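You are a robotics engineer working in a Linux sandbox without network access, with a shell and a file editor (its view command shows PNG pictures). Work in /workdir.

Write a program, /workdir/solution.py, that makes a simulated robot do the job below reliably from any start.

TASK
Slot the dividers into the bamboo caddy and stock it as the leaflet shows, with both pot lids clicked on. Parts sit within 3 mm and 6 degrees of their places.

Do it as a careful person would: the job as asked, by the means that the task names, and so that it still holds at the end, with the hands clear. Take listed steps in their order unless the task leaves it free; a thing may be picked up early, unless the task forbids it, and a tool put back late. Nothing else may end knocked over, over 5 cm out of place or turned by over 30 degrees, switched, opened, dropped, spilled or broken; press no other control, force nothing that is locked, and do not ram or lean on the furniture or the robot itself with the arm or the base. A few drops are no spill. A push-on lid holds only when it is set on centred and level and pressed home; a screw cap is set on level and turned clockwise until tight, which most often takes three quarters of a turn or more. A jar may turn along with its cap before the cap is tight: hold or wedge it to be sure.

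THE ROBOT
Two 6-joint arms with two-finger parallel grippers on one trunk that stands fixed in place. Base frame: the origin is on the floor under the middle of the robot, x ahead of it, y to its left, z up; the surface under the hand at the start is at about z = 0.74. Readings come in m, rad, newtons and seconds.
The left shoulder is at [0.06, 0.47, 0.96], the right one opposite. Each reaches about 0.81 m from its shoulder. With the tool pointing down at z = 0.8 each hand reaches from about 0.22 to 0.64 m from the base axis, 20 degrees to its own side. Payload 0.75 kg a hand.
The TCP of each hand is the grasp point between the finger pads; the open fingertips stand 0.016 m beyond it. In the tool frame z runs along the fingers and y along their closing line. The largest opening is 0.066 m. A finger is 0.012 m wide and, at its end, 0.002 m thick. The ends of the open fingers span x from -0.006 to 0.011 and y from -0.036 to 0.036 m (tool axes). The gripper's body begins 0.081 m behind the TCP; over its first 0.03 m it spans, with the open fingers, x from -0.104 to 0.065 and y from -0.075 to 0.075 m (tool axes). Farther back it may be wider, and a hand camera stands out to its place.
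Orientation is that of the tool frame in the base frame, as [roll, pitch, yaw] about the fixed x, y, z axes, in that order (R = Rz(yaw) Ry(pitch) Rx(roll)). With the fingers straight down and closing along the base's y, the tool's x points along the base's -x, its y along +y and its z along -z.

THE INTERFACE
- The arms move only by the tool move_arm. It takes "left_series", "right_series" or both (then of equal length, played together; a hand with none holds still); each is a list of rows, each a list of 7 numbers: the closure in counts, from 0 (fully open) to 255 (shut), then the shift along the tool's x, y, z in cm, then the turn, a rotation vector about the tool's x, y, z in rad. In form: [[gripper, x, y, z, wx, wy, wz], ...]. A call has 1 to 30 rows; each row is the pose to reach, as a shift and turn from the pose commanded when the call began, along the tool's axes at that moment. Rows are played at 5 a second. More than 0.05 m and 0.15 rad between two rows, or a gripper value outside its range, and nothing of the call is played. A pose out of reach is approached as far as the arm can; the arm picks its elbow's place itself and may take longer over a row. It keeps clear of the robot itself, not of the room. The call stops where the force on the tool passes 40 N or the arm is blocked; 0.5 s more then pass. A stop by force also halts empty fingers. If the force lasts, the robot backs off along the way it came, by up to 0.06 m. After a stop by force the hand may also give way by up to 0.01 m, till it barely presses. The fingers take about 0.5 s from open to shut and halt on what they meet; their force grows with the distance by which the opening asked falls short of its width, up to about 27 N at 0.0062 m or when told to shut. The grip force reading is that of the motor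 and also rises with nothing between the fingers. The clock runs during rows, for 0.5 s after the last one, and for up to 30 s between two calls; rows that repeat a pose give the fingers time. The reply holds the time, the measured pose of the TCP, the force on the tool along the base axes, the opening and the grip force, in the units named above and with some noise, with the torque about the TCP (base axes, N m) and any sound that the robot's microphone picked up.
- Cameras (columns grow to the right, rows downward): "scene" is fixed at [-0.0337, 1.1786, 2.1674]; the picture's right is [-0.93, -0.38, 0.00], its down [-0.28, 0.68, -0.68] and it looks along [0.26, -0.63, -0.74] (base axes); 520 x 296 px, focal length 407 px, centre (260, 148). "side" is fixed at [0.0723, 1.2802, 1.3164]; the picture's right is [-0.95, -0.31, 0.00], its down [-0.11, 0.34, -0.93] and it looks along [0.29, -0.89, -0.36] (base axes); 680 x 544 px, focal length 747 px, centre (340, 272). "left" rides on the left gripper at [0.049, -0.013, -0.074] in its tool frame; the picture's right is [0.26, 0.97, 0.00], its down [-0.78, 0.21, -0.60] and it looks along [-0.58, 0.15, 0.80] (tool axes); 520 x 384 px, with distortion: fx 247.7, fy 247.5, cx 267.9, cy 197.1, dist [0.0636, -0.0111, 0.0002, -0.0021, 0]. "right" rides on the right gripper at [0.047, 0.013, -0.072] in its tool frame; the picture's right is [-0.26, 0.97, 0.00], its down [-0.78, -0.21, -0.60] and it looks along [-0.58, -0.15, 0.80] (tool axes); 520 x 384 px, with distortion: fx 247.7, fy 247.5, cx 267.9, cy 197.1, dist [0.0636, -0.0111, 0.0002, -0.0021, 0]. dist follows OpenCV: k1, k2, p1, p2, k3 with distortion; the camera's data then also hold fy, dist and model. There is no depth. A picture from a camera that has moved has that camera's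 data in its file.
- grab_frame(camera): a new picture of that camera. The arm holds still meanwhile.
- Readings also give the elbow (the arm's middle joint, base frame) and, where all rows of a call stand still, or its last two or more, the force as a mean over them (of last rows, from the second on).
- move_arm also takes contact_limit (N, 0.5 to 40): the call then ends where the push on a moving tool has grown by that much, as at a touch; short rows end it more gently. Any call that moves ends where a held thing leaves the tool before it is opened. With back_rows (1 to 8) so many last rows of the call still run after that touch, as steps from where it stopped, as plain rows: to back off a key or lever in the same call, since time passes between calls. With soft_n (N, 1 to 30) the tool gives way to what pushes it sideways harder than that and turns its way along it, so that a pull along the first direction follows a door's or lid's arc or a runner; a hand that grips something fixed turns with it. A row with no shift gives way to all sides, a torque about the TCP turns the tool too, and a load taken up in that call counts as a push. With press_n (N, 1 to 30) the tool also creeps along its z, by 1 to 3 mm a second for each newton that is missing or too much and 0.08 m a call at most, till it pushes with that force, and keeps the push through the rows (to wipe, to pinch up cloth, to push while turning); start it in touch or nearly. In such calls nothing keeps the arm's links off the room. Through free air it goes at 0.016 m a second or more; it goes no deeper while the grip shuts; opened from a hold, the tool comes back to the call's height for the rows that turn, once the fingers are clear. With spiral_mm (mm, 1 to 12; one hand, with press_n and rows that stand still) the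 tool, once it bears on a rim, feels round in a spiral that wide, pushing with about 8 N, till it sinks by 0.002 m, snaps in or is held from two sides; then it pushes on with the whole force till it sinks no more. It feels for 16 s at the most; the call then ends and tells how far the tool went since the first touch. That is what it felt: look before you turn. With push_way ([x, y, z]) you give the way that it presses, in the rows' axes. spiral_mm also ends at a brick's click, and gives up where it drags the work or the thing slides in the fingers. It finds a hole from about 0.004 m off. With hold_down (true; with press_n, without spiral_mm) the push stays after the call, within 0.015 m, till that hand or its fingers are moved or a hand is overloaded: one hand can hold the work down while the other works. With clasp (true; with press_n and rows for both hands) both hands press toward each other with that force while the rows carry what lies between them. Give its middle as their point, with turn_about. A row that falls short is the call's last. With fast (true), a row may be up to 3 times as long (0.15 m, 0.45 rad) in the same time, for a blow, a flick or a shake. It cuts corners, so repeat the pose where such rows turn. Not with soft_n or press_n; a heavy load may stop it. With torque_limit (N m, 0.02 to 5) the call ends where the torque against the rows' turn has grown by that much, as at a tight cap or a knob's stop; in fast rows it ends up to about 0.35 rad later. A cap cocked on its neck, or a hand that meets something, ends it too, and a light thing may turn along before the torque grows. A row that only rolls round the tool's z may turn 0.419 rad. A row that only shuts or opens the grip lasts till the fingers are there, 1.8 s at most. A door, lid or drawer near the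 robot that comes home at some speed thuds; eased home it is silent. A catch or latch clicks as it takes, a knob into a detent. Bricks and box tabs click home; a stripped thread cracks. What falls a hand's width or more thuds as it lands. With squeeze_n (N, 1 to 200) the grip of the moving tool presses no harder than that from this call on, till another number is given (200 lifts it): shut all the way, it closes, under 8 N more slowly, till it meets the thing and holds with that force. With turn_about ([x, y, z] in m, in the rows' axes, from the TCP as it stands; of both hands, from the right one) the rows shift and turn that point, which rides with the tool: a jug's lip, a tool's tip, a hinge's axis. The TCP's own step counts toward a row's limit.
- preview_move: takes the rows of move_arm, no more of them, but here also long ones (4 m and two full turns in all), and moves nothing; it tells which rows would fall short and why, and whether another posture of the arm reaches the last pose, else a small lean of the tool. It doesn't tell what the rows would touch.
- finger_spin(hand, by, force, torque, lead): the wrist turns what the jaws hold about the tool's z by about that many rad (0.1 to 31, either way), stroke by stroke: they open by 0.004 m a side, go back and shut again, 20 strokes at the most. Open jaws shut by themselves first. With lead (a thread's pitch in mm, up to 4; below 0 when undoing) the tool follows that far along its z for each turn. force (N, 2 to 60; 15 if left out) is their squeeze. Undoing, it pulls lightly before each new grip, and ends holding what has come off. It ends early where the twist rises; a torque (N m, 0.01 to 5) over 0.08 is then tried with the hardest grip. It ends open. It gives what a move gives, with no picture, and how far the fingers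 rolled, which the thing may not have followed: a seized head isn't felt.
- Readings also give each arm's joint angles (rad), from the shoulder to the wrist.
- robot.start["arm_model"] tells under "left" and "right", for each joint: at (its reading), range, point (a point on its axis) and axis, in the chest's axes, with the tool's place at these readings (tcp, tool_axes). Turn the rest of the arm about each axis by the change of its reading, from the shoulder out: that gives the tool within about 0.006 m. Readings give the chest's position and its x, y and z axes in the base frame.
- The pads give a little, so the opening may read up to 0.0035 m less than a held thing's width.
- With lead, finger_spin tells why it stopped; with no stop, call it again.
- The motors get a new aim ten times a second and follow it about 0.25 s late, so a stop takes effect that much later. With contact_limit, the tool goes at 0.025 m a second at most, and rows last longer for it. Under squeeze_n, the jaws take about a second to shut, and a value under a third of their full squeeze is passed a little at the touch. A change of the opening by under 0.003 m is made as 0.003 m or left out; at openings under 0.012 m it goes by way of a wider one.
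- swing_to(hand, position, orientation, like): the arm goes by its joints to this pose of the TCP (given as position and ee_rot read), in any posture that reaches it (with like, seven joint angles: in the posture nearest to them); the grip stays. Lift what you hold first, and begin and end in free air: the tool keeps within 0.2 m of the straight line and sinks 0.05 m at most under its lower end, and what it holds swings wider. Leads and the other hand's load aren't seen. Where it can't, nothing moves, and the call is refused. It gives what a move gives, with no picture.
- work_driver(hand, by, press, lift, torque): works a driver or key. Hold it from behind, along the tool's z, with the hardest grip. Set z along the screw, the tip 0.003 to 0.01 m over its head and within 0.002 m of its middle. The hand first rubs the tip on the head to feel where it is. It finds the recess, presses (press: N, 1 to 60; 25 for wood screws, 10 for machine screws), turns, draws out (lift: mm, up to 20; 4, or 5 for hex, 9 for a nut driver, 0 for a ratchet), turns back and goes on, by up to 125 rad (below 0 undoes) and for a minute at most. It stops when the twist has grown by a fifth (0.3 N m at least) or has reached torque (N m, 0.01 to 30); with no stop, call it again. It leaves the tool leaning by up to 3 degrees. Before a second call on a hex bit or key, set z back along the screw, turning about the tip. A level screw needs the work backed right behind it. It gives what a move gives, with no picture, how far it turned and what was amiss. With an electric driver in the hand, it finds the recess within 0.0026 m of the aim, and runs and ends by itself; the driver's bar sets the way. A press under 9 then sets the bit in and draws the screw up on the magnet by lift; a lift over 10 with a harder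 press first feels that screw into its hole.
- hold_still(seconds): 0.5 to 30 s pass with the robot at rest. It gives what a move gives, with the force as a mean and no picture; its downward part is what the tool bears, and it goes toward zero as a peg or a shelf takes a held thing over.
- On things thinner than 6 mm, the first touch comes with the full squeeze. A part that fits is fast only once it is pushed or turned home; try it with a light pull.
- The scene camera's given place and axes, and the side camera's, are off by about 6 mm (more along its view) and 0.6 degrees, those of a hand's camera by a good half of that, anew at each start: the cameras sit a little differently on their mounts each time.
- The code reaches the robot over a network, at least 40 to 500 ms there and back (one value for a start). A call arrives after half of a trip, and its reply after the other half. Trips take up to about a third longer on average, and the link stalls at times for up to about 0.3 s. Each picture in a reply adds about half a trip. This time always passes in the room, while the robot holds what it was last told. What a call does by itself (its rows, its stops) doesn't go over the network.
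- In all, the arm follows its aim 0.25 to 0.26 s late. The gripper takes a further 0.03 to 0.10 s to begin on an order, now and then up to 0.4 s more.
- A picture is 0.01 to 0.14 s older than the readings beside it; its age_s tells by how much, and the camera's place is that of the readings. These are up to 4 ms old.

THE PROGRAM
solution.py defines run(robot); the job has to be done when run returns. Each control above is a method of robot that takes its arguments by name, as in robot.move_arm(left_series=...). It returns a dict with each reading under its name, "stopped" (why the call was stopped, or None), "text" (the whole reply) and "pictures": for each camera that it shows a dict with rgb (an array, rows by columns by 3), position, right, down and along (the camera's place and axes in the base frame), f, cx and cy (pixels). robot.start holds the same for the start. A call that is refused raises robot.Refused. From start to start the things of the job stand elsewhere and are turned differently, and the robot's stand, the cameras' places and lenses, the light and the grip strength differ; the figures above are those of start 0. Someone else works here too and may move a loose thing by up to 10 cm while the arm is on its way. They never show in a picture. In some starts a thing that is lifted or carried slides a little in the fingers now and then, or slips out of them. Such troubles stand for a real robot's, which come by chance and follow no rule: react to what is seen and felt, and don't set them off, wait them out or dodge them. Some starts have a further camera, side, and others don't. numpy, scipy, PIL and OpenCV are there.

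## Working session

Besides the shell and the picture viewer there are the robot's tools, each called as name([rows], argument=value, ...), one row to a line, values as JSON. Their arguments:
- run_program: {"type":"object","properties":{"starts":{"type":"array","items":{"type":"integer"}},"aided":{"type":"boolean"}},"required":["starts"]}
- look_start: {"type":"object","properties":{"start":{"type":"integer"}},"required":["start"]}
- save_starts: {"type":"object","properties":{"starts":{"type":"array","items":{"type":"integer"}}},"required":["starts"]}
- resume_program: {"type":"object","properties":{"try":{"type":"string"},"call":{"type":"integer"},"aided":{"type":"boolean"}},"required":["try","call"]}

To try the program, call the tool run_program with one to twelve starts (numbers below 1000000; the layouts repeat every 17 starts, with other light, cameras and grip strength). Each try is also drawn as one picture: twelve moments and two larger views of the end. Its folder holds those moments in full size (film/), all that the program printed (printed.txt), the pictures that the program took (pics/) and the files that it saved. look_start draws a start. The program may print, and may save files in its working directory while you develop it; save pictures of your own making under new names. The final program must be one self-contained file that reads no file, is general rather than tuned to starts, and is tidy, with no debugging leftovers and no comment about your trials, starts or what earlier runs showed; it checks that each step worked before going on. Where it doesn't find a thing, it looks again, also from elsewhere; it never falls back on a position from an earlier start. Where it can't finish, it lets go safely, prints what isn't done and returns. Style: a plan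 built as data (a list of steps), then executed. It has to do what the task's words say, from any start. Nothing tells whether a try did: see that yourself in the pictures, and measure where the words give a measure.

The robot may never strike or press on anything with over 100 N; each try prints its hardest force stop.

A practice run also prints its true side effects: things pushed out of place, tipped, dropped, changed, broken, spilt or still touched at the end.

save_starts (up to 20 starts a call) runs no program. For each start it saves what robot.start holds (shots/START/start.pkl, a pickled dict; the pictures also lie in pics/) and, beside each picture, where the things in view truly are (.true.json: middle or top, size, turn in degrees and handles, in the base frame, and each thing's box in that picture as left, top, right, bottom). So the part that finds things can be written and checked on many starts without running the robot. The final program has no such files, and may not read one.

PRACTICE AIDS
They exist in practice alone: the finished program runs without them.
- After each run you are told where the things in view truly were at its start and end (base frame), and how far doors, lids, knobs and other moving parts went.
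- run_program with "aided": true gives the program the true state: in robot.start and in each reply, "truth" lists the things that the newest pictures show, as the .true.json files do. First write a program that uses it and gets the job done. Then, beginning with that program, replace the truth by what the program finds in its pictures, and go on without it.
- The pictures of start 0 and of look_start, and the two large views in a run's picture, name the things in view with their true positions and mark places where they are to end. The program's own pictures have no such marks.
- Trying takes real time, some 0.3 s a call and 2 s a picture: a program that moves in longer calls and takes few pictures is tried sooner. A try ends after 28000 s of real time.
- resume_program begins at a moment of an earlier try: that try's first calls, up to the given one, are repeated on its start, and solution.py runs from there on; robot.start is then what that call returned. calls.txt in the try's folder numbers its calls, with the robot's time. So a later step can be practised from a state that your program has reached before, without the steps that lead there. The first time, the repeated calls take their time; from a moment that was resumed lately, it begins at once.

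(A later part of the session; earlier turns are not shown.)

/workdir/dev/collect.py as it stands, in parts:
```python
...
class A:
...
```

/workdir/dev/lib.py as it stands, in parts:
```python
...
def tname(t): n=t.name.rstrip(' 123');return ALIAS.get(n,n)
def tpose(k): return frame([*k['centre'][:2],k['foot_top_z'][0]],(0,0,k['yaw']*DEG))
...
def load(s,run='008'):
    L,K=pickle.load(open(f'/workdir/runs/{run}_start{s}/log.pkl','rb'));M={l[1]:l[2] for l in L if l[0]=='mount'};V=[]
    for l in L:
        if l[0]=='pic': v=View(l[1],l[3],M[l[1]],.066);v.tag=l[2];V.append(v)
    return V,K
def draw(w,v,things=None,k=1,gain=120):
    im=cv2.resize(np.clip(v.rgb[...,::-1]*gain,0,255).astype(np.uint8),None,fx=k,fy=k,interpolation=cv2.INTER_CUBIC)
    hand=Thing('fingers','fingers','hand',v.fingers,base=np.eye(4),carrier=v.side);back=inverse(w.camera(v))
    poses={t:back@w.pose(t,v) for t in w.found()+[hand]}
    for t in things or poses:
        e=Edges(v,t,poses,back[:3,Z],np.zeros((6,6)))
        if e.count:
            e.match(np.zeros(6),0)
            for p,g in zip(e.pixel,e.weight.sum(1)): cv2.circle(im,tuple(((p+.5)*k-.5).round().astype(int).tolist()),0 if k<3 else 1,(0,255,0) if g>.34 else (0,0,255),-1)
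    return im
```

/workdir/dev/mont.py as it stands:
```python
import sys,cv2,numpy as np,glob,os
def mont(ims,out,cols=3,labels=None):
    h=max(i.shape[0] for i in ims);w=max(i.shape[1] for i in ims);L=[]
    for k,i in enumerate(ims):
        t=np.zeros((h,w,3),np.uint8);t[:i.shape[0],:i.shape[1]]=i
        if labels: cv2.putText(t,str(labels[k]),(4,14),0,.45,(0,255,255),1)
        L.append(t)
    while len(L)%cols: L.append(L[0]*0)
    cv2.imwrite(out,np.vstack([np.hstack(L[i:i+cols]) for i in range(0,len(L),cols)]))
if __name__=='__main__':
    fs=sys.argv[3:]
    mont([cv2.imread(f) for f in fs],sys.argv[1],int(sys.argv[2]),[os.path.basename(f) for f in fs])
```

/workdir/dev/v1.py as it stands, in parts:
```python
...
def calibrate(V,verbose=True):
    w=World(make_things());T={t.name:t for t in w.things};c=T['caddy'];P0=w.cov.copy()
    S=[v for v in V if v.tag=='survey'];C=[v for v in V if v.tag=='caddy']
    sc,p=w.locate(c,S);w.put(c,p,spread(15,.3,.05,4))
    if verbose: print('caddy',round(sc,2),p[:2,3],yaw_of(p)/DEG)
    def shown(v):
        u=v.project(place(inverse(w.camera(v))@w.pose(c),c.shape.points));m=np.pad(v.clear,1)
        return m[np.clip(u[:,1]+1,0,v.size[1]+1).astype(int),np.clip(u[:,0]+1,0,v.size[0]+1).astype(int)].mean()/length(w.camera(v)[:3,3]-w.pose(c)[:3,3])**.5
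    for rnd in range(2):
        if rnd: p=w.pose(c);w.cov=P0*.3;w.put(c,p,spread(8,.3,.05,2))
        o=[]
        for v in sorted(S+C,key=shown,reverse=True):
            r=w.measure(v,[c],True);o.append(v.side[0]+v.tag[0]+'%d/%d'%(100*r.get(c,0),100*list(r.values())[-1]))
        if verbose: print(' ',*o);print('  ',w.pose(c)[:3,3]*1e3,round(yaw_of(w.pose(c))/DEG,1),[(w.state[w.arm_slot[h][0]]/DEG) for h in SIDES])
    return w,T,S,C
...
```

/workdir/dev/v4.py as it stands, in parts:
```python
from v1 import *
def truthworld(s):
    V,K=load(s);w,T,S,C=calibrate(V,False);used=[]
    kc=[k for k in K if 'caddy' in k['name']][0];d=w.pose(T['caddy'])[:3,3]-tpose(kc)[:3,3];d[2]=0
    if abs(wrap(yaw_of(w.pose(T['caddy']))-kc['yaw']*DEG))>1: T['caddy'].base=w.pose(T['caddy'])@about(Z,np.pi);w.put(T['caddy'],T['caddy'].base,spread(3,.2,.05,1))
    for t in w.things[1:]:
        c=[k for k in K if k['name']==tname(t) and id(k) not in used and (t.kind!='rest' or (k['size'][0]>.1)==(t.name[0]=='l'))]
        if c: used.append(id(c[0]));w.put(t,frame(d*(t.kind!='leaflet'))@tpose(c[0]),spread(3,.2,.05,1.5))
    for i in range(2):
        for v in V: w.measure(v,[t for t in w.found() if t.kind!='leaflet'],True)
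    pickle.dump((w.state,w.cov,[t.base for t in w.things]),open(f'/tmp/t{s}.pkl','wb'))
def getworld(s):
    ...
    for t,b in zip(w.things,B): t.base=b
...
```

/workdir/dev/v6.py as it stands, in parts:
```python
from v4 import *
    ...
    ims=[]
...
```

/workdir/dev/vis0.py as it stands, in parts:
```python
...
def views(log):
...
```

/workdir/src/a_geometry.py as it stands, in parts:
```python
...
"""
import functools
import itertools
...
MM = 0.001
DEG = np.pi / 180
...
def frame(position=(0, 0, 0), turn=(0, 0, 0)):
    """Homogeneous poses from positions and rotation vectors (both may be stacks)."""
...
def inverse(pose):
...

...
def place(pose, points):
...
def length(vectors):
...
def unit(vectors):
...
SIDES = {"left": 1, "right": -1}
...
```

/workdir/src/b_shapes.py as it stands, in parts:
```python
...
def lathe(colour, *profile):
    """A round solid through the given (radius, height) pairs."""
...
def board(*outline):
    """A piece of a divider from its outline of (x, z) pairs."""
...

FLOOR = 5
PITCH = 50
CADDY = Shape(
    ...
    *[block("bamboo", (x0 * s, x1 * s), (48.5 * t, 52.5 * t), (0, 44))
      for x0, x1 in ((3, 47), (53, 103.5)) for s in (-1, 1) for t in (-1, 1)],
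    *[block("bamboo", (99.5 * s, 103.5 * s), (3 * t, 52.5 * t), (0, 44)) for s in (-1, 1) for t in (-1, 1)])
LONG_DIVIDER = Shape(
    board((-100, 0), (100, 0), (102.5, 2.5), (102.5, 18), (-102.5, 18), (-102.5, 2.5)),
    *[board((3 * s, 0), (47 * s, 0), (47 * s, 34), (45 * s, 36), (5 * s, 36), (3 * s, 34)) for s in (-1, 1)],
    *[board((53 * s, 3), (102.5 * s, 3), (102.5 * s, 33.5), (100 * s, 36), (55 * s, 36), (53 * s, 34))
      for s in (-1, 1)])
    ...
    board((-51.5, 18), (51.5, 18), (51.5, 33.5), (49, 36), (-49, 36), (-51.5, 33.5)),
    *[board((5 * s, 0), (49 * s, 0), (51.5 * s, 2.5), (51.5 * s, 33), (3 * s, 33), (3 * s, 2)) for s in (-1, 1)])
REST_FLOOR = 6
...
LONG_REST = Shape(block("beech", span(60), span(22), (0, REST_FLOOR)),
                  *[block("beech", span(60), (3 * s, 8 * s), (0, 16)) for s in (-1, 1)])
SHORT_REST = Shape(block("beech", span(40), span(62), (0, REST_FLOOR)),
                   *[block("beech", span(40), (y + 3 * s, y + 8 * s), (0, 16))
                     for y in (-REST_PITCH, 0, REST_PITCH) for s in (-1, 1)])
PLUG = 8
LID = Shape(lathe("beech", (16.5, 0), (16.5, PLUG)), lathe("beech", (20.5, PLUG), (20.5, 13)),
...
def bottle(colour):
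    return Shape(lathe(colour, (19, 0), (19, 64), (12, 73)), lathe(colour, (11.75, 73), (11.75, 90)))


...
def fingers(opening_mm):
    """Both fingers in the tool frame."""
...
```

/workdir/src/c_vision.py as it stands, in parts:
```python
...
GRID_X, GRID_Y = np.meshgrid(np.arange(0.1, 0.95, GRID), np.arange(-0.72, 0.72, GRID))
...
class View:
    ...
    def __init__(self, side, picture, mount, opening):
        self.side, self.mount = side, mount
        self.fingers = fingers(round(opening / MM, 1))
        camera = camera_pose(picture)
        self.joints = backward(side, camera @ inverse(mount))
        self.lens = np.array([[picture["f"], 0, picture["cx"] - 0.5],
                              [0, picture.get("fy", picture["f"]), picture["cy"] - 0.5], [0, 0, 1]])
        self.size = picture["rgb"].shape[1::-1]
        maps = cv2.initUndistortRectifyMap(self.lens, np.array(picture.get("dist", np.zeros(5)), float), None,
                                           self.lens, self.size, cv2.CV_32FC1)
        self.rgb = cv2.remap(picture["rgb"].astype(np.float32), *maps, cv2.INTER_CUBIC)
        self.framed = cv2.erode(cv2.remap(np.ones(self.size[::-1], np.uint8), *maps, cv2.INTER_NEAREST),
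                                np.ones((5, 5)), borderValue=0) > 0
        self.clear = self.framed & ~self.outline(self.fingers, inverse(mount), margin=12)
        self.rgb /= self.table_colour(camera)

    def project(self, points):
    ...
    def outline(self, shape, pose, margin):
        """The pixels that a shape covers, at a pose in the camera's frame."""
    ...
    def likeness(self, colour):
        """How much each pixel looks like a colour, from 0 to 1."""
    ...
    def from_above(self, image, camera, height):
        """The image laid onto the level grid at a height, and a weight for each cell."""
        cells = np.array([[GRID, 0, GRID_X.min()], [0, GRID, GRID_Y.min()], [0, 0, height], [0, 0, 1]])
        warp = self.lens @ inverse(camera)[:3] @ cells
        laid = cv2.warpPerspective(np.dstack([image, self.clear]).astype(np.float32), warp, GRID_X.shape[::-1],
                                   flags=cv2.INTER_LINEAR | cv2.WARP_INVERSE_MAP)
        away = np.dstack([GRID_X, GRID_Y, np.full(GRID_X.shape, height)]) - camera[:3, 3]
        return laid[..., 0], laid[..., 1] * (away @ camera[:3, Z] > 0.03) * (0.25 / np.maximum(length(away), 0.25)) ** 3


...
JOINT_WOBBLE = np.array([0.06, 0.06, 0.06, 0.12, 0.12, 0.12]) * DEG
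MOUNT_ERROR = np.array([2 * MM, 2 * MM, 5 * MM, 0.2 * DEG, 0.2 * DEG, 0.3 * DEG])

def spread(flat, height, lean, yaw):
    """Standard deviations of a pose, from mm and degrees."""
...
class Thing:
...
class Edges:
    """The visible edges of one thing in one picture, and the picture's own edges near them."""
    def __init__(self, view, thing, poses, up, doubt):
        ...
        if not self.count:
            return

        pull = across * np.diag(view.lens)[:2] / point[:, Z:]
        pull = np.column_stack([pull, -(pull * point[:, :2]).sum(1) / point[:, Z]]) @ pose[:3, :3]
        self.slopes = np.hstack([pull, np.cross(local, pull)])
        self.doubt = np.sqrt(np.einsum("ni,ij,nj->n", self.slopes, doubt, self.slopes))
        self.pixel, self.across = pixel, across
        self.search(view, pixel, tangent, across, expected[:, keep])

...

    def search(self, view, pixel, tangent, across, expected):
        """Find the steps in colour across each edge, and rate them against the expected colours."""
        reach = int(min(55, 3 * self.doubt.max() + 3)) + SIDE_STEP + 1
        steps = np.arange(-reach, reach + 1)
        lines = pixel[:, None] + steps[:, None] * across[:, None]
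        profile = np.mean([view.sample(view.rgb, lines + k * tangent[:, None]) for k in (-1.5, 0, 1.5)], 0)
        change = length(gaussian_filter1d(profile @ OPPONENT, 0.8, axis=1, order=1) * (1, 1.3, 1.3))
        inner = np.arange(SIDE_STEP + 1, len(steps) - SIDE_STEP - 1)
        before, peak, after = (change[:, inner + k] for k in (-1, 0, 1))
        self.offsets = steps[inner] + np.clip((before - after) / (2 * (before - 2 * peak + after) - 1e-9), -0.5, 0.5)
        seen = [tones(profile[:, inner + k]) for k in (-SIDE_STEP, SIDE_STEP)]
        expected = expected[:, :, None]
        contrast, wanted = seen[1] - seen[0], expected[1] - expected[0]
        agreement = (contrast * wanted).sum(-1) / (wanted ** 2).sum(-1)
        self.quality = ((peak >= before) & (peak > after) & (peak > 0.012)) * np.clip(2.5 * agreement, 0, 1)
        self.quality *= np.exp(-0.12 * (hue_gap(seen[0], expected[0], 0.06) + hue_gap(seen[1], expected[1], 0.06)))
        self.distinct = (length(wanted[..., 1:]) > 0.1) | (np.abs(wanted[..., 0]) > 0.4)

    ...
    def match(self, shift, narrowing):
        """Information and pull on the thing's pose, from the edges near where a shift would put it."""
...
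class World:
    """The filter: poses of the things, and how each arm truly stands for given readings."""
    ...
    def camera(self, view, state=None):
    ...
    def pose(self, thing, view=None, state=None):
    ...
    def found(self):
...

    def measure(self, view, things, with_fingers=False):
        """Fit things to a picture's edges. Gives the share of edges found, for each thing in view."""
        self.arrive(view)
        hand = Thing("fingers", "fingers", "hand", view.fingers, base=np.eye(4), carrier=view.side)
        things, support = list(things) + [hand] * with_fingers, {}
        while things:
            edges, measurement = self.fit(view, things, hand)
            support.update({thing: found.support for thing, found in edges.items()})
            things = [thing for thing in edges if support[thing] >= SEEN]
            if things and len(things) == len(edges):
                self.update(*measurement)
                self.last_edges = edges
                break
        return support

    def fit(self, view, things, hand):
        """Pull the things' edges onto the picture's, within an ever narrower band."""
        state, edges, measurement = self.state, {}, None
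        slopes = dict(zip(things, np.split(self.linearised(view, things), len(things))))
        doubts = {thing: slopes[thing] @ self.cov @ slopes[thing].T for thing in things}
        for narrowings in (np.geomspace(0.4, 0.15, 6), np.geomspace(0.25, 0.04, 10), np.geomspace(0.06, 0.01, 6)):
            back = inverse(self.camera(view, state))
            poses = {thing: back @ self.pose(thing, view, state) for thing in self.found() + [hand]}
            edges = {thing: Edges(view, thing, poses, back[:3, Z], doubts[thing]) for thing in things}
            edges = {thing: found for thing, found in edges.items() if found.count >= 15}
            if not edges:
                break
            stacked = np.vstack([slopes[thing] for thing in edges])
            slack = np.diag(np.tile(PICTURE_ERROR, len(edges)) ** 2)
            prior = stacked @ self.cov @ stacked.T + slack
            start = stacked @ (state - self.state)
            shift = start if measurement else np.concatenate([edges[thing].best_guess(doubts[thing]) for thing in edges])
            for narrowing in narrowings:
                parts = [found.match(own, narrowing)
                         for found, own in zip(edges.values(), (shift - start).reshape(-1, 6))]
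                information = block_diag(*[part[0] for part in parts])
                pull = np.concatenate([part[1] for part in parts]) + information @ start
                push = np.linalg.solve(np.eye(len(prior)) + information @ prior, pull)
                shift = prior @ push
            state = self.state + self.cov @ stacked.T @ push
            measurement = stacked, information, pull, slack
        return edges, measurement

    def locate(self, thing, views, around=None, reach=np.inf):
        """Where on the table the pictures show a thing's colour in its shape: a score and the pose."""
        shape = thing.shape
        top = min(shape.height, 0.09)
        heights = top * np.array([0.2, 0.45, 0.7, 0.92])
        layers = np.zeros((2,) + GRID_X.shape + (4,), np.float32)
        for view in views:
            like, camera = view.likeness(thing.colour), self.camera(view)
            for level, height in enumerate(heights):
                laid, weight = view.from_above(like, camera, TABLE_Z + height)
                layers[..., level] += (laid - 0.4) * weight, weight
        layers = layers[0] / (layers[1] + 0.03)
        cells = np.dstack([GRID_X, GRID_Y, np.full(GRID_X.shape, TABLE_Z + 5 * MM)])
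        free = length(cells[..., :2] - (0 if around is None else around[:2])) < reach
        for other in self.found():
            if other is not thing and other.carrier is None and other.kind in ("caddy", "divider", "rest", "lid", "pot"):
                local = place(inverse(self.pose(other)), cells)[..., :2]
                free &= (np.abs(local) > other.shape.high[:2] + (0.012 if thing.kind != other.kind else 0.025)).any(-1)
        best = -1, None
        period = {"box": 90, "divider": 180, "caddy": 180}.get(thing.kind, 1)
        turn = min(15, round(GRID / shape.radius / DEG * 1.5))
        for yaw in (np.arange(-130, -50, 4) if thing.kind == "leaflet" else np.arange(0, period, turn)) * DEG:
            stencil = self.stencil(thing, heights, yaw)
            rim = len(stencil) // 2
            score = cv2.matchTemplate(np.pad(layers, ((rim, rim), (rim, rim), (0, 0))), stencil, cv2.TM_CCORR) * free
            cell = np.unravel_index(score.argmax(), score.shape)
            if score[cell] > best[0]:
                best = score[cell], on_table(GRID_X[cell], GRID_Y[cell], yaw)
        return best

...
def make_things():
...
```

View /workdir/pics/a.png

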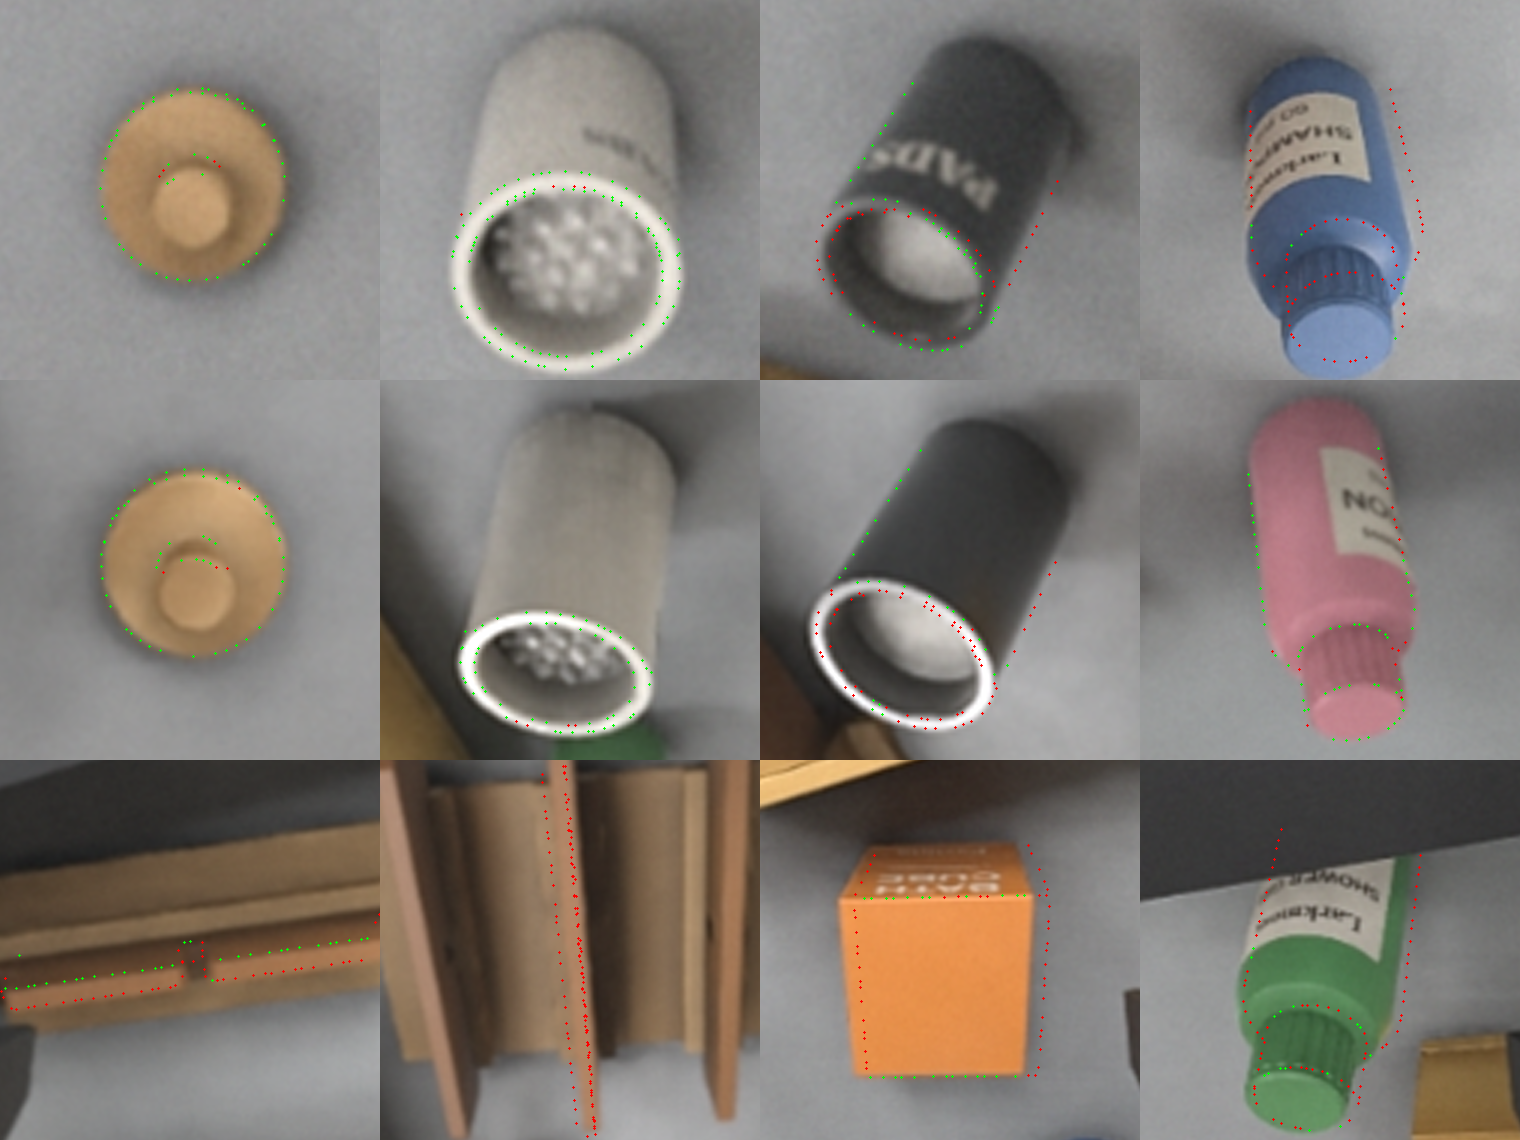

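```bash
cd /workdir/dev; cat > v7.py <<'E'
from v4 import *
s=int(sys.argv[1]);V,K=load(s);w,T,S,C=calibrate(V,False);used=[]
kc=[k for k in K if 'caddy' in k['name']][0];d=w.pose(T['caddy'])[:3,3]-tpose(kc)[:3,3];d[2]=0;print(d*1e3)
for t in w.things[2:]:
    c=[k for k in K if k['name']==tname(t) and id(k) not in used and (t.kind!='rest' or (k['size'][0]>.1)==(t.name[0]=='l'))]
    if c: used.append(id(c[0]));w.put(t,frame(d)@tpose(c[0]),spread(5,.2,.05,2))
for v in V:
    r=w.measure(v,w.found(),True);a=w.state[w.arm_slot[v.side]]
    print(v.side[0],v.tag[:6].ljust(6),'wob',(a[2]/DEG).round(2),'mnt',(a[3][:3]*1e3).round(1),' '.join(t.name[:2]+t.name[-1]+'%d'%(100*x) for t,x in r.items() if x<.6))
for h in SIDES: print(w.state[w.arm_slot[h]][:2]/DEG)
E
python v7.py 0 | cut -c1-150
```

```text
[-2.82  7.75  0.  ]
l survey wob [ 0.    0.    0.   -0.06  0.02 -0.01] mnt [-1.3  1.9  3.9] 
l survey wob [-0.02 -0.03 -0.02 -0.11 -0.04 -0.01] mnt [-1.3  1.9  3.9] 
l survey wob [ 0.   -0.   -0.01  0.12 -0.05 -0.03] mnt [-1.3  1.9  3.9] lor57 sh153 sh256
l survey wob [-0.03 -0.01 -0.01 -0.03  0.02  0.01] mnt [-1.3  1.9  3.9] 
l survey wob [-0.02 -0.03 -0.02  0.03  0.    0.04] mnt [-1.3  1.9  3.9] lor48 sh258
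l survey wob [ 0.01  0.01  0.01  0.03 -0.03 -0.1 ] mnt [-1.3  1.9  3.9] lor11
l survey wob [-0.01 -0.03 -0.04 -0.08 -0.05 -0.03] mnt [-1.3  1.9  3.9] lor45 sh349
l survey wob [-0.   -0.01 -0.01 -0.06 -0.02 -0.06] mnt [-1.3  1.9  3.9] lor44 sh321 lot38
r survey wob [ 0.02 -0.01  0.    0.08  0.03 -0.01] mnt [-4.6 -2.9 -4.1] cay48 lor55 sht47
r survey wob [ 0.   -0.01  0.01  0.18  0.04  0.12] mnt [-4.6 -2.9 -4.1] 
r survey wob [-0.03 -0.02 -0.03 -0.18 -0.02  0.04] mnt [-4.6 -2.9 -4.1] lor37 sh234 sht56
r survey wob [ 0.02 -0.    0.   -0.02  0.   -0.  ] mnt [-4.6 -2.9 -4.1] lot26 sht55
r survey wob [ 0.16 -0.02 -0.06  0.15 -0.08 -0.32] mnt [-4.5 -2.9 -4.1] lor15 pat56
r survey wob [ 0.15 -0.06 -0.11  0.34 -0.37 -0.  ] mnt [-4.6 -2.9 -4.1] 
r survey wob [ 0.09 -0.03 -0.09  0.27 -0.38 -0.14] mnt [-4.6 -2.8 -4.2] 
r survey wob [ 0.09 -0.02 -0.06  0.38 -0.22  0.07] mnt [-4.6 -2.8 -4.2] 
l caddy  wob [-0.04  0.    0.03  0.05  0.05  0.  ] mnt [-1.3  1.9  3.9] 
l caddy  wob [-0.03 -0.02  0.01  0.09  0.07  0.02] mnt [-1.3  1.9  3.9] 
l caddy  wob [ 0.02 -0.02 -0.    0.02  0.01 -0.01] mnt [-1.3  1.9  3.9] 
l caddy  wob [-0.01 -0.04 -0.01  0.02  0.08 -0.06] mnt [-1.3  1.9  3.9] sh151 sh352 sht59 swt50
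l long d wob [ 0.06 -0.03  0.02  0.03  0.01  0.01] mnt [-1.3  1.9  3.9] lor56 sh358
l short  wob [ 0.01 -0.04  0.01  0.03  0.1  -0.03] mnt [-1.3  1.9  3.9] sh256
l short  wob [-0.01  0.01  0.   -0.02  0.01  0.03] mnt [-1.3  1.9  3.9] lor38 sh157
l short  wob [ 0.02 -0.03  0.03  0.07  0.11 -0.03] mnt [-1.3  1.9  3.9] sh158
l cotton wob [-0.03 -0.03 -0.03 -0.02 -0.09  0.06] mnt [-1.4  1.9  3.9] cay58 pat56
l cotton wob [-0.01 -0.   -0.01 -0.04 -0.05 -0.04] mnt [-1.3  1.9  3.9] 
l pot li wob [-0.01 -0.01 -0.   -0.05  0.06 -0.02] mnt [-1.3  1.9  3.9] 
l swab p wob [-0.07 -0.05  0.   -0.07 -0.01  0.01] mnt [-1.4  1.9  3.9] lor41 sh157 sh353
l swab p wob [-0.01 -0.01 -0.01 -0.06  0.01  0.  ] mnt [-1.4  1.9  3.9] 
l pot li wob [-0.03 -0.01 -0.01 -0.02  0.03  0.06] mnt [-1.3  1.9  3.9] 
r caddy  wob [ 0.07  0.01 -0.05  0.15 -0.28  0.09] mnt [-4.6 -2.8 -4.2] 
r caddy  wob [ 0.18  0.02 -0.02  0.21 -0.15 -0.06] mnt [-4.6 -2.9 -4.2] 
r caddy  wob [-0.07  0.02  0.05 -0.15  0.17  0.12] mnt [-4.5 -2.9 -4.2] sh157 sh247 sh338
r caddy  wob [-0.12  0.    0.02 -0.22  0.04 -0.08] mnt [-4.5 -2.9 -4.2] sh147 lot58
r shower wob [-0.02 -0.14  0.05 -0.14  0.48 -0.04] mnt [-4.5 -2.9 -4.2] sh151 lot56 swt50
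r mini s wob [ 0.28 -0.04 -0.05  0.2  -0.01 -0.24] mnt [-4.5 -2.9 -4.2] 
r mini s wob [-0.23 -0.11  0.12 -0.32  0.37  0.23] mnt [-4.5 -2.8 -4.2] lot30
r mini l wob [ 0.21 -0.   -0.1   0.25 -0.38 -0.13] mnt [-4.5 -2.9 -4.3] sho19
r mini l wob [-0.18 -0.01  0.08 -0.18  0.16  0.27] mnt [-4.5 -2.9 -4.3] sho52
r mini s wob [ 0.15  0.03 -0.07  0.22 -0.37 -0.08] mnt [-4.5 -2.9 -4.3] lon34
r mini s wob [-0.11 -0.02  0.09 -0.15  0.21  0.21] mnt [-4.5 -2.9 -4.3] lot31 pat50
r mini c wob [ 0.2  -0.01 -0.09  0.37 -0.3   0.02] mnt [-4.5 -2.9 -4.3] 
r mini c wob [-0.08 -0.01  0.03  0.08  0.15  0.12] mnt [-4.5 -2.9 -4.3] 
r bath c wob [ 0.14 -0.   -0.02  0.26 -0.04 -0.14] mnt [-4.5 -2.9 -4.3] 
[[ 0.16 -0.4   0.43 -1.96  0.66 -1.7 ]
 [ 0.    0.37 -0.15  0.95 -0.78  0.36]]
[[-0.32 -0.18 -1.    1.73  1.11  0.46]
 [ 0.    0.18 -0.45  2.51  3.02  1.95]]
```

```bash
cd /workdir/dev; cat > v8.py <<'E'
from lib import *
import copy
ims=[]
for s in(0,3,4,5,7,10,15):
    V,K=load(s);w=World(make_things())
    for h in SIDES:
        S=[v for v in V if v.side==h and v.tag=='survey'];v=copy.copy(S[0]);v.rgb=np.median([x.rgb for x in S],0)
        o=[]
        for i in range(3):
            m=w.arm_slot[h][3];w.cov[np.ix_(m,m)]=np.diag(MOUNT_ERROR**2)*(1 if i==0 else .2);r=w.measure(v,[],True);o.append(w.state[m]*1e3)
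        print(s,h,(v.mount[:3,3]*1e3).round(1),o[0].round(1),o[2].round(1),round(list(r.values())[0],2),np.sqrt(np.diag(w.cov)[m]).round(4)*1e3)
        ims.append(draw(w,v,None,1,170)[60:300,60:460])
mont(ims,'../pics/a.png',4)
E
python v8.py
```

```text
0 left [ 49.  -12.8 -74.1] [-1.3  2.3  4.  -2.9 -0.9 -0.9] [-1.3  2.2  3.9 -3.8 -1.1 -1.1] 0.98 [0.2 0.3 0.3 1.5 1.5 1.7]
0 right [ 47.9  12.3 -71.1] [ -0.5  -1.4 -11.5  -0.1   0.3   0.5] [ -0.5  -1.4 -11.5  -0.3   0.4   0.6] 0.97 [0.2 0.3 0.4 1.5 1.5 1.9]
3 left [ 48.8 -12.7 -74. ] [ 1.7  0.6  3.8 -0.9  1.1 -4.6] [ 1.7  0.6  3.8 -1.2  1.3 -5.4] 0.94 [0.2 0.3 0.3 1.5 1.5 1.8]
3 right [ 49.3  12.5 -72.9] [  2.9   1.7   5.8  -1.5   3.8 -12. ] [  2.8   1.7   5.8  -1.8   4.7 -13.8] 0.89 [0.2 0.3 0.3 1.5 1.5 1.7]
4 left [ 48.6 -12.9 -74.2] [ 0.3 -0.2  6.5 -0.7  0.9  2.8] [ 0.2 -0.2  6.5 -1.   1.2  3.3] 0.95 [0.2 0.3 0.3 1.5 1.5 1.7]
4 right [ 49.   12.7 -73.1] [-1.7  2.3 -1.9 -2.5 -0.3  3.6] [-1.7  2.3 -2.  -3.3 -0.2  4.3] 0.92 [0.2 0.3 0.3 1.5 1.5 1.8]
5 left [ 48.7 -12.4 -74.3] [-1.2 -4.  -1.3  0.1 -0.3 -1.5] [-1.2 -4.1 -1.2 -0.2 -0.3 -1.9] 0.95 [0.2 0.3 0.4 1.5 1.5 1.8]
5 right [ 49.3  12.4 -72.8] [ 0.1  1.8 -0.3 -1.3 -0.5  1.1] [ 0.1  1.8 -0.3 -1.6 -0.7  1.3] 0.93 [0.2 0.3 0.3 1.5 1.5 1.8]
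7 left [ 48.7 -12.7 -74.2] [ 1.6 -0.5  1.   0.2  0.6 -5.3] [ 1.6 -0.5  1.   0.2  0.5 -6.3] 0.91 [0.2 0.3 0.3 1.5 1.5 1.8]
7 right [ 49.3  12.8 -72.9] [-1.   0.4  4.9 -0.7  0.3 -2.6] [-1.   0.4  4.9 -0.9  0.4 -3.1] 0.95 [0.2 0.3 0.3 1.5 1.5 1.8]
10 left [ 48.4 -12.6 -73.9] [-2.6  1.1 -6.1 -0.6 -0.4 -2.8] [-2.6  1.1 -6.1 -0.8 -0.3 -3.4] 0.97 [0.2 0.3 0.4 1.5 1.5 1.8]
10 right [ 49.6  12.5 -72.9] [ 5.8 -0.2  1.5  0.5  2.4 -7.3] [ 5.8 -0.2  1.5  0.7  2.5 -8.6] 0.95 [0.2 0.3 0.3 1.5 1.5 1.8]
15 left [ 48.6 -12.4 -74.5] [ 1.8 -1.3  3.2 -0.7  0.6  0.3] [ 1.8 -1.4  3.2 -1.1  0.6  0.3] 0.96 [0.2 0.3 0.3 1.5 1.5 1.8]
15 right [ 49.1  12.6 -72.9] [-0.6  3.3  0.3 -1.1 -0.9  5.6] [-0.5  3.3  0.2 -1.2 -1.1  6.7] 0.98 [0.2 0.3 0.3 1.5 1.5 1.8]
```

View /workdir/pics/a.png

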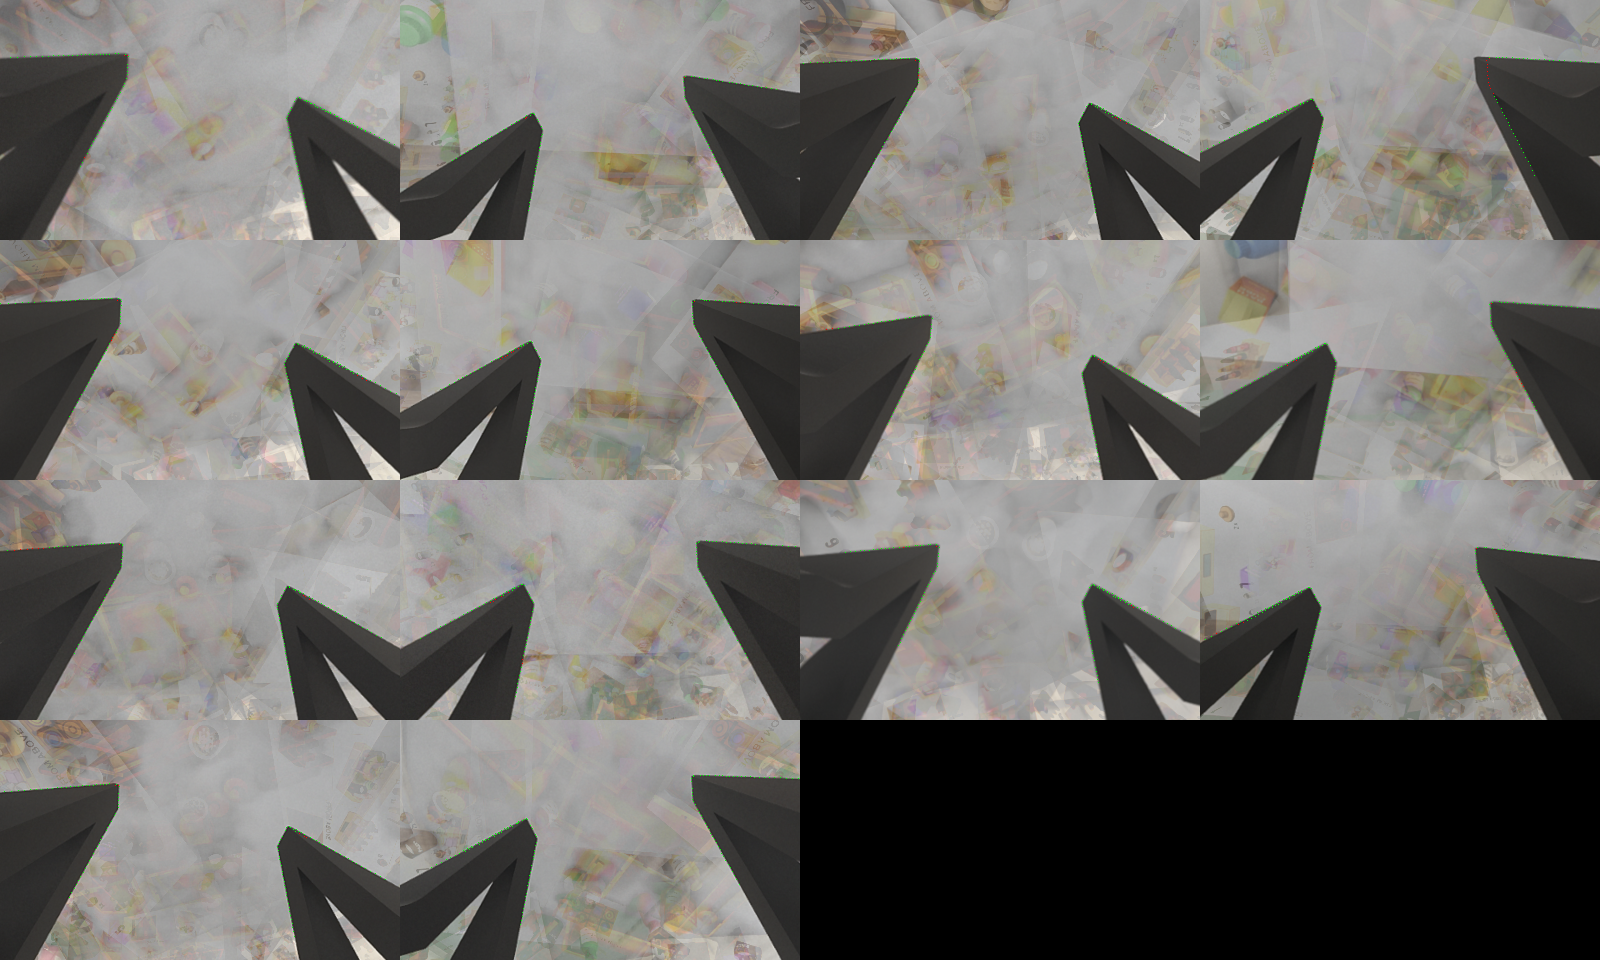

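```bash
cd /workdir; python - <<'E'
s=open('src/c_vision.py').read()
s=s.replace("np.array([2 * MM, 2 * MM, 5 * MM, 0.2 * DEG, 0.2 * DEG, 0.3 * DEG])","np.array([3 * MM, 3 * MM, 6 * MM, 0.2 * DEG, 0.2 * DEG, 0.35 * DEG])")
s=s.replace('''        self.clear = self.framed & ~self.outline(self.fingers, inverse(mount), margin=12)
''','''        self.clear = self.framed & ~self.outline(self.fingers, inverse(mount), margin=8)
''')
s=s.replace('''        self.distinct =''','''        too_dark = np.maximum(expected[0], expected[1])[..., 0] - np.maximum(seen[0], seen[1])[..., 0]
        self.quality *= np.clip((0.9 - too_dark) / 0.3, 0, 1)
        self.distinct =''')
s=s.replace("def search(self, view, pixel, tangent, across, expected):","def search(self, view, pixel, tangent, across, expected, glossy):")
s=s.replace("self.search(view, pixel, tangent, across, expected[:, keep])","self.search(view, pixel, tangent, across, expected[:, keep], glossy=thing.colour == \"black\")")
s=s.replace('''        self.quality = ((peak''','''        if glossy:
            agreement = np.maximum(agreement, -0.7 * agreement)
        self.quality = ((peak''')
s=s.replace('''    def measure(self, view, things, with_fingers=False):''','''    def find_fingers(self, views):
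        """Learn a camera's mount from the fingers, which alone stay put in all its pictures."""
        blend = copy.copy(views[0])
        blend.rgb = np.median([view.rgb for view in views], 0)
        hand, slot = blend.hand, self.arm_slot[blend.side][3]
        for _ in range(2):
            self.cov[np.ix_(slot, slot)] = np.diag(MOUNT_ERROR ** 2)
            support = self.measure(blend, [hand]).get(hand, 0)
        return support

    def measure(self, view, things):''')
s=s.replace('''        hand = Thing("fingers", "fingers", "hand", view.fingers, base=np.eye(4), carrier=view.side)
        things, support = list(things) + [hand] * with_fingers, {}
''','''        support = {}
''').replace("self.fit(view, things, hand)","self.fit(view, things)").replace("def fit(self, view, things, hand)","def fit(self, view, things)").replace("self.found() + [hand]","self.found() + [view.hand]")
s=s.replace('''        self.fingers = fingers(round(opening / MM, 1))
''','''        self.hand = Thing("fingers", "fingers", "hand", fingers(round(opening / MM, 1)), base=np.eye(4), carrier=side)
''').replace("self.outline(self.fingers,","self.outline(self.hand.shape,")
s=s.replace('''            like, camera = view.likeness(thing.colour), self.camera(view)
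''','''            camera = self.camera(view)
            clear = view.framed & ~view.outline(view.hand.shape, inverse(camera) @ self.pose(view.hand, view), margin=4)
            image = np.dstack([view.likeness(thing.colour), clear]).astype(np.float32)
''').replace("view.from_above(like, camera","view.from_above(image, camera").replace("cv2.warpPerspective(np.dstack([image, self.clear]).astype(np.float32), warp, GRID_X.shape[::-1],\n                                   flags","cv2.warpPerspective(image, warp, GRID_X.shape[::-1], flags")
open('src/c_vision.py','w').write(s)
s=open('src/a_geometry.py').read().replace("import functools","import copy\nimport functools");open('src/a_geometry.py','w').write(s)
s=open('dev/lib.py').read().replace("hand=Thing('fingers','fingers','hand',v.fingers,base=np.eye(4),carrier=v.side)","hand=v.hand");open('dev/lib.py','w').write(s)
for f in('v1','v3','v4','v7'):
    s=open(f'dev/{f}.py').read().replace("],True)","])").replace("w.found(),True)","w.found())")
    if f=='v1':
        s=s.replace(";P0=w.cov.copy()","").replace("    sc,p=w.locate(c,S)","    fs=[w.find_fingers([v for v in S if v.side==h]) for h in SIDES];P0=w.cov.copy()\n    if verbose: print(fs,[w.state[w.arm_slot[h][3]]*1e3 for h in SIDES])\n    sc,p=w.locate(c,S)").replace("w.cov=P0*.3","w.cov=P0.copy()").replace("'%d/%d'%(100*r.get(c,0),100*list(r.values())[-1])","'%d'%(100*r.get(c,0))")
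    if f=='v4': s=s.replace("spread(3,.2,.05,1.5)","spread(5,.2,.05,2)").replace("for i in range(2):","for i in range(1):")
    open(f'dev/{f}.py','w').write(s)
E
cd dev; export OMP_NUM_THREADS=1; echo 0 3 4 5 7 10 15 | xargs -n1 -P2 sh -c 'python v1.py $0 > /tmp/o$0 2>&1;python v4.py $0'; for s in 0 3 4 5 7 10 15; do sed -n '1p;5p' /tmp/o$s; done
cat > v9.py <<'E'
from v4 import *
R={};W=[]
for s in(0,3,4,5,7,10,15):
    V,K=load(s);w,T=getworld(s)
    for v in V:
        w.last_edges={};w.measure(v,[t for t in w.found() if t.kind!='leaflet']);W.append(w.state[w.arm_slot[v.side][2]]/DEG)
        back=inverse(w.camera(v));poses={t:back@w.pose(t,v) for t in w.found()+[v.hand]}
        for t in w.found():
            if t.kind=='leaflet' or length(place(poses[t],t.shape.middle[None])[0])>.3: continue
            e=Edges(v,t,poses,back[:3,Z],np.diag(spread(1,1,0,0))**2)
            if e.count<15: continue
            e.match(np.zeros(6),1.5);wt=e.weight.sum(1);off=(e.weight*e.offsets).sum(1)/(wt+1e-12);ok=(e.quality*np.exp(-.5*(e.offsets/2.5)**2)).max(1)>.3
            k=(e.quality*np.exp(-.5*(e.offsets/2.5)**2)).argmax(1);off=e.offsets[np.arange(e.count),k]
            pull=e.slopes[:,:3];mom=e.slopes[:,3:]
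            # recover the samples
            px=v.project(place(poses[t],t.shape.edges[:,0]));idx=np.array([length(px-p).argmin() for p in e.pixel])
            for i in np.flatnonzero(ok):
                p,d,n1,n2=t.shape.edges[idx[i]];rnd=t.kind in('bottle','pot','lid')
                key=lambda n:(('r' if rnd else 'xyz'[np.abs(n).argmax()] if np.abs(n).max()>.99 else 'c') if abs(n[2])<.99 else 'z')+('%.1f'%n[2] if .05<abs(n[2])<.99 else '')+' %+.1f'%((n@p)*1e3)
                if key(n1)==key(n2): row={key(n1):pull[i]@unit(n1+n2)}
                else: A=np.linalg.pinv(np.array([n1,n2]));row={key(n1):pull[i]@A[:,0],key(n2):pull[i]@A[:,1]}
                R.setdefault(t.name.rstrip(' 123') if t.kind not in('bottle','box') else t.kind,[]).append((row,off[i]))
print('wobble',np.std(W,0))
for n,D in R.items():
    keys=sorted({k for r,o in D for k in r});A=np.array([[r.get(k,0)*1e-3 for k in keys] for r,o in D]);b=np.array([o for r,o in D]);wt=np.ones(len(b))
    for i in range(12): x=np.linalg.solve(A.T@(A*wt[:,None])+np.eye(len(keys))*5,A.T@(wt*b));wt=1/(1+((b-A@x)/.6)**2)
    print(n,'res %.2f'%np.median(np.abs(b-A@x)),'; '.join('%s: %+.2f (%d)'%(k,v,(A[:,i]!=0).sum()) for i,(k,v) in enumerate(zip(keys,x)) if (A[:,i]!=0).sum()>40))
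E
python v9.py
```

```text
[0.9769230769230769, 0.9714285714285714] [array([-1.28,  2.16,  3.94, -4.54, -1.14, -1.24]), array([ -0.55,  -1.4 , -11.52,  -0.64,   0.74,   0.74])]
  rc93 rc97 ls82 rc95 rs89 lc61 rc89 lc90 rs84 ls72 rs87 lc96 lc89 ls68 ls83 ls76 ls97 rs97 rs76 rs83 ls0 ls0 rs0 rs0
[0.943089430894309, 0.9754098360655737] [array([ 1.69,  0.53,  3.82, -1.53,  1.14, -5.8 ]), array([ 5.48,  3.55, -0.92, -1.73,  1.35,  0.3 ])]
  rc95 rc96 lc96 lc97 rs90 ls85 rc91 lc91 lc95 rs81 ls87 rc93 rs64 rs83 ls63 ls83 ls68 rs94 ls93 rs71 ls0 ls0 rs0 rs0
[0.9481481481481482, 0.9230769230769231] [array([ 0.19, -0.26,  6.51, -1.22,  1.73,  3.47]), array([-1.8 ,  2.19, -1.96, -3.92,  0.31,  4.65])]
  lc94 rc94 lc92 rc92 rs85 lc95 rc95 lc94 rc93 ls77 rs81 rs80 ls89 ls76 rs74 ls78 ls96 ls85 rs97 rs77 ls0 ls0 rs0 rs0
[0.954954954954955, 0.9256198347107438] [array([-1.25, -4.13, -1.24, -0.99, -0.01, -2.1 ]), array([ 0.15,  1.83, -0.31, -1.81, -0.95,  1.4 ])]
  rc91 rc81 lc83 ls76 lc85 ls79 rc90 lc92 rs67 rc79 ls63 rs68 lc92 ls79 ls82 rs83 ls69 rs40 ls98 ls0 rs0 rs0 rs0 rs0
[0.9145299145299145, 0.9508196721311475] [array([ 1.67, -0.54,  1.05,  0.08,  0.1 , -6.75]), array([-1.01,  0.38,  4.87, -0.98,  0.62, -3.27])]
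  rc96 lc94 ls74 rc94 lc95 rc94 rs73 rc95 rs81 lc94 rs81 ls72 lc91 rs67 ls73 ls74 ls87 rs97 ls82 rs70 ls0 ls0 rs0 rs0
[0.9661016949152542, 0.9384615384615385] [array([-2.68,  1.1 , -6.1 , -0.98,  0.04, -3.54]), array([ 5.93, -0.15,  1.52,  1.17,  1.59, -9.29])]
  rc92 lc91 lc80 rs76 lc78 ls79 rc86 lc96 rc92 rc78 ls70 rs82 ls76 rs76 ls84 rs68 rs80 ls77 ls0 ls0 ls0 rs0 rs0 rs0
[0.9576271186440678, 0.9921259842519685] [array([ 1.83, -1.43,  3.24, -1.65,  0.41,  0.25]), array([-0.55,  3.33,  0.25, -1.13, -1.  ,  6.99])]
  rc96 lc93 lc96 rs80 ls65 rc94 lc82 ls76 rs67 rs96 rc95 rc94 ls66 lc94 ls84 rs96 rs98 rs77 ls69 ls0 ls0 ls0 rs0 rs0
wobble [0.02 0.02 0.02 0.06 0.05 0.04]
caddy res 0.13 x +103.5: -0.09 (71); x +108.5: -0.08 (3471); x +47.0: +0.43 (323); x -103.5: -0.11 (239); x -3.0: -0.22 (482); x -53.0: -0.77 (440); x -99.5: -0.07 (2055); y +52.5: +0.38 (306); y +57.5: -0.08 (7670); y -3.0: -0.26 (293); y -48.5: +0.01 (4485); y -52.5: -0.08 (596); z +44.0: +0.06 (16826); z +5.0: -1.19 (701)
box res 0.19 x +20.0: -0.11 (2229); y +20.0: -0.14 (2350); z +60.0: +0.12 (2437)
long divider res 0.21 c0.7 +21.9: -0.03 (48); x +102.5: -0.05 (212); x +47.0: +0.71 (58); x -3.0: +0.04 (85); x -53.0: -0.39 (78); y +2.5: -0.03 (1881); z +18.0: -0.14 (181); z +36.0: +0.04 (1241)
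short divider res 0.26 c0.7 +60.1: -0.13 (232); x +51.5: -0.02 (1098); x -3.0: +0.10 (106); y +2.5: +0.02 (6164); z +33.0: +2.41 (1900); z +36.0: -0.12 (3079); z -18.0: +0.66 (463)
long rest res 0.17 x +60.0: -0.18 (198); y +22.0: -0.05 (790); y +8.0: +0.54 (236); y -3.0: -0.16 (241); z +16.0: -0.37 (481); z +6.0: +0.48 (928)
short rest res 0.18 x +40.0: -0.00 (1130); y +37.0: -0.18 (460); y +48.0: +0.74 (132); y +62.0: -0.03 (876); y +8.0: +0.60 (311); y -3.0: -0.28 (379); y -32.0: +0.76 (535); y -43.0: -0.52 (249); z +16.0: +0.27 (2110); z +6.0: +0.27 (1638)
lid res 0.23 r +20.4: -0.02 (1563); r +8.0: +0.15 (511); z +13.0: -0.26 (1156); z +28.0: -0.67 (240); z -13.0: -1.60 (214); z -8.0: -0.66 (367)
pad pot res 0.59 r +16.9: +0.10 (1064); r +19.9: -0.08 (1269); z +58.0: -0.06 (1549); z -57.0: -0.38 (353)
swab pot res 0.25 r +16.9: -0.12 (1133); r +19.9: +0.13 (1055); z +58.0: -0.04 (1766); z -57.0: -0.60 (329)
bottle res 0.29 r +11.7: -0.18 (3974); r +18.9: -0.16 (2975); r0.6 +54.1: +0.31 (940); z +90.0: +0.04 (2178); z -73.0: +0.36 (1077)
```

```bash
cd /workdir; python - <<'E'
s=open('src/b_shapes.py').read()
s=s.replace("FLOOR = 5\nPITCH = 50","FLOOR = 4\nPITCH = 51")
s=s.replace("((3, 47), (53, 103.5))","((3.1, 47.9), (54.1, 103.5))").replace("(3 * t, 52.5 * t)","(3.1 * t, 52.5 * t)")
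s=s.replace("board((3 * s, 0), (47 * s, 0), (47 * s, 34), (45 * s, 36), (5 * s, 36), (3 * s, 34))","board((3 * s, 0), (48 * s, 0), (48 * s, 34), (46 * s, 36), (5 * s, 36), (3 * s, 34))")
s=s.replace("board((53 * s, 3), (102.5 * s, 3), (102.5 * s, 33.5), (100 * s, 36), (55 * s, 36), (53 * s, 34))","board((54 * s, 3), (102.5 * s, 3), (102.5 * s, 33.5), (100 * s, 36), (56 * s, 36), (54 * s, 34))")
s=s.replace("(51.5 * s, 33), (3 * s, 33)","(51.5 * s, 18), (3 * s, 18)")
s=s.replace("(3 * s, 8 * s), (0, 16)","(3.2 * s, 9 * s), (0, 16)").replace("(y + 3 * s, y + 8 * s)","(y + 3.2 * s, y + 9 * s)")
s=s.replace("PLUG = 8","PLUG = 9").replace("(19, 0), (19, 64), (12, 73)), lathe(colour, (11.75, 73), (11.75, 90))","(19, 0), (19, 64), (12, 73)), lathe(colour, (11.6, 73), (11.6, 90))")
open('src/b_shapes.py','w').write(s)
E
cd dev; export OMP_NUM_THREADS=1; echo 0 3 4 5 7 10 15 | xargs -n1 -P2 python v4.py; python v9.py | cut -c1-420; python v6.py
```

```text
wobble [0.02 0.02 0.02 0.06 0.05 0.04]
caddy res 0.13 x +103.5: -0.14 (65); x +108.5: -0.07 (3483); x +47.9: -0.27 (370); x -103.5: -0.14 (245); x -3.1: -0.09 (404); x -54.1: +0.19 (468); x -99.5: -0.08 (2041); y +52.5: +0.50 (269); y +57.5: -0.08 (8146); y -3.1: -0.20 (282); y -48.5: +0.01 (4439); y -52.5: -0.09 (627); z +4.0: -0.65 (1146); z +44.0: +0.07 (16879)
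box res 0.19 x +20.0: -0.11 (2229); y +20.0: -0.13 (2347); z +60.0: +0.13 (2432)
long divider res 0.19 c0.7 +96.2: -0.03 (50); x +102.5: -0.01 (195); x +48.0: +0.04 (66); x -3.0: +0.05 (82); x -54.0: +0.11 (78); y +2.5: -0.02 (1793); z +18.0: -0.16 (149); z +36.0: +0.04 (1200)
short divider res 0.42 c0.7 +60.1: +0.09 (232); x +51.5: -0.05 (692); x -3.0: +0.19 (95); y +2.5: +0.12 (4776); z +18.0: -1.38 (461); z +36.0: +0.35 (3097); z -18.0: +1.12 (607)
long rest res 0.21 x +60.0: -0.13 (187); y +22.0: -0.04 (796); y +9.0: -0.25 (293); y -3.2: -0.19 (233); z +16.0: -0.24 (533); z +6.0: +0.26 (930)
short rest res 0.18 x +40.0: -0.01 (1187); y +36.8: -0.16 (506); y +49.0: +0.09 (170); y +62.0: +0.01 (893); y +9.0: -0.13 (304); y -3.2: -0.39 (356); y -31.0: -0.01 (548); y -43.2: -0.34 (157); z +16.0: +0.02 (2152); z +6.0: -0.02 (1637)
lid res 0.22 r +20.4: -0.02 (1602); r +8.0: +0.12 (473); z +13.0: -0.26 (1178); z +28.0: -0.74 (203); z -13.0: -1.66 (213); z -9.0: -0.46 (379)
pad pot res 0.48 r +16.9: +0.16 (1183); r +19.9: -0.12 (1486); z +58.0: +0.03 (1717); z -57.0: -0.54 (396)
swab pot res 0.23 r +16.9: -0.12 (1131); r +19.9: +0.14 (1053); z +58.0: -0.05 (1762); z -57.0: -0.61 (329)
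bottle res 0.29 r +11.5: -0.05 (3886); r +18.9: -0.16 (2980); r0.6 +54.1: +0.38 (956); z +90.0: +0.04 (2049); z -73.0: +0.32 (1114)
```

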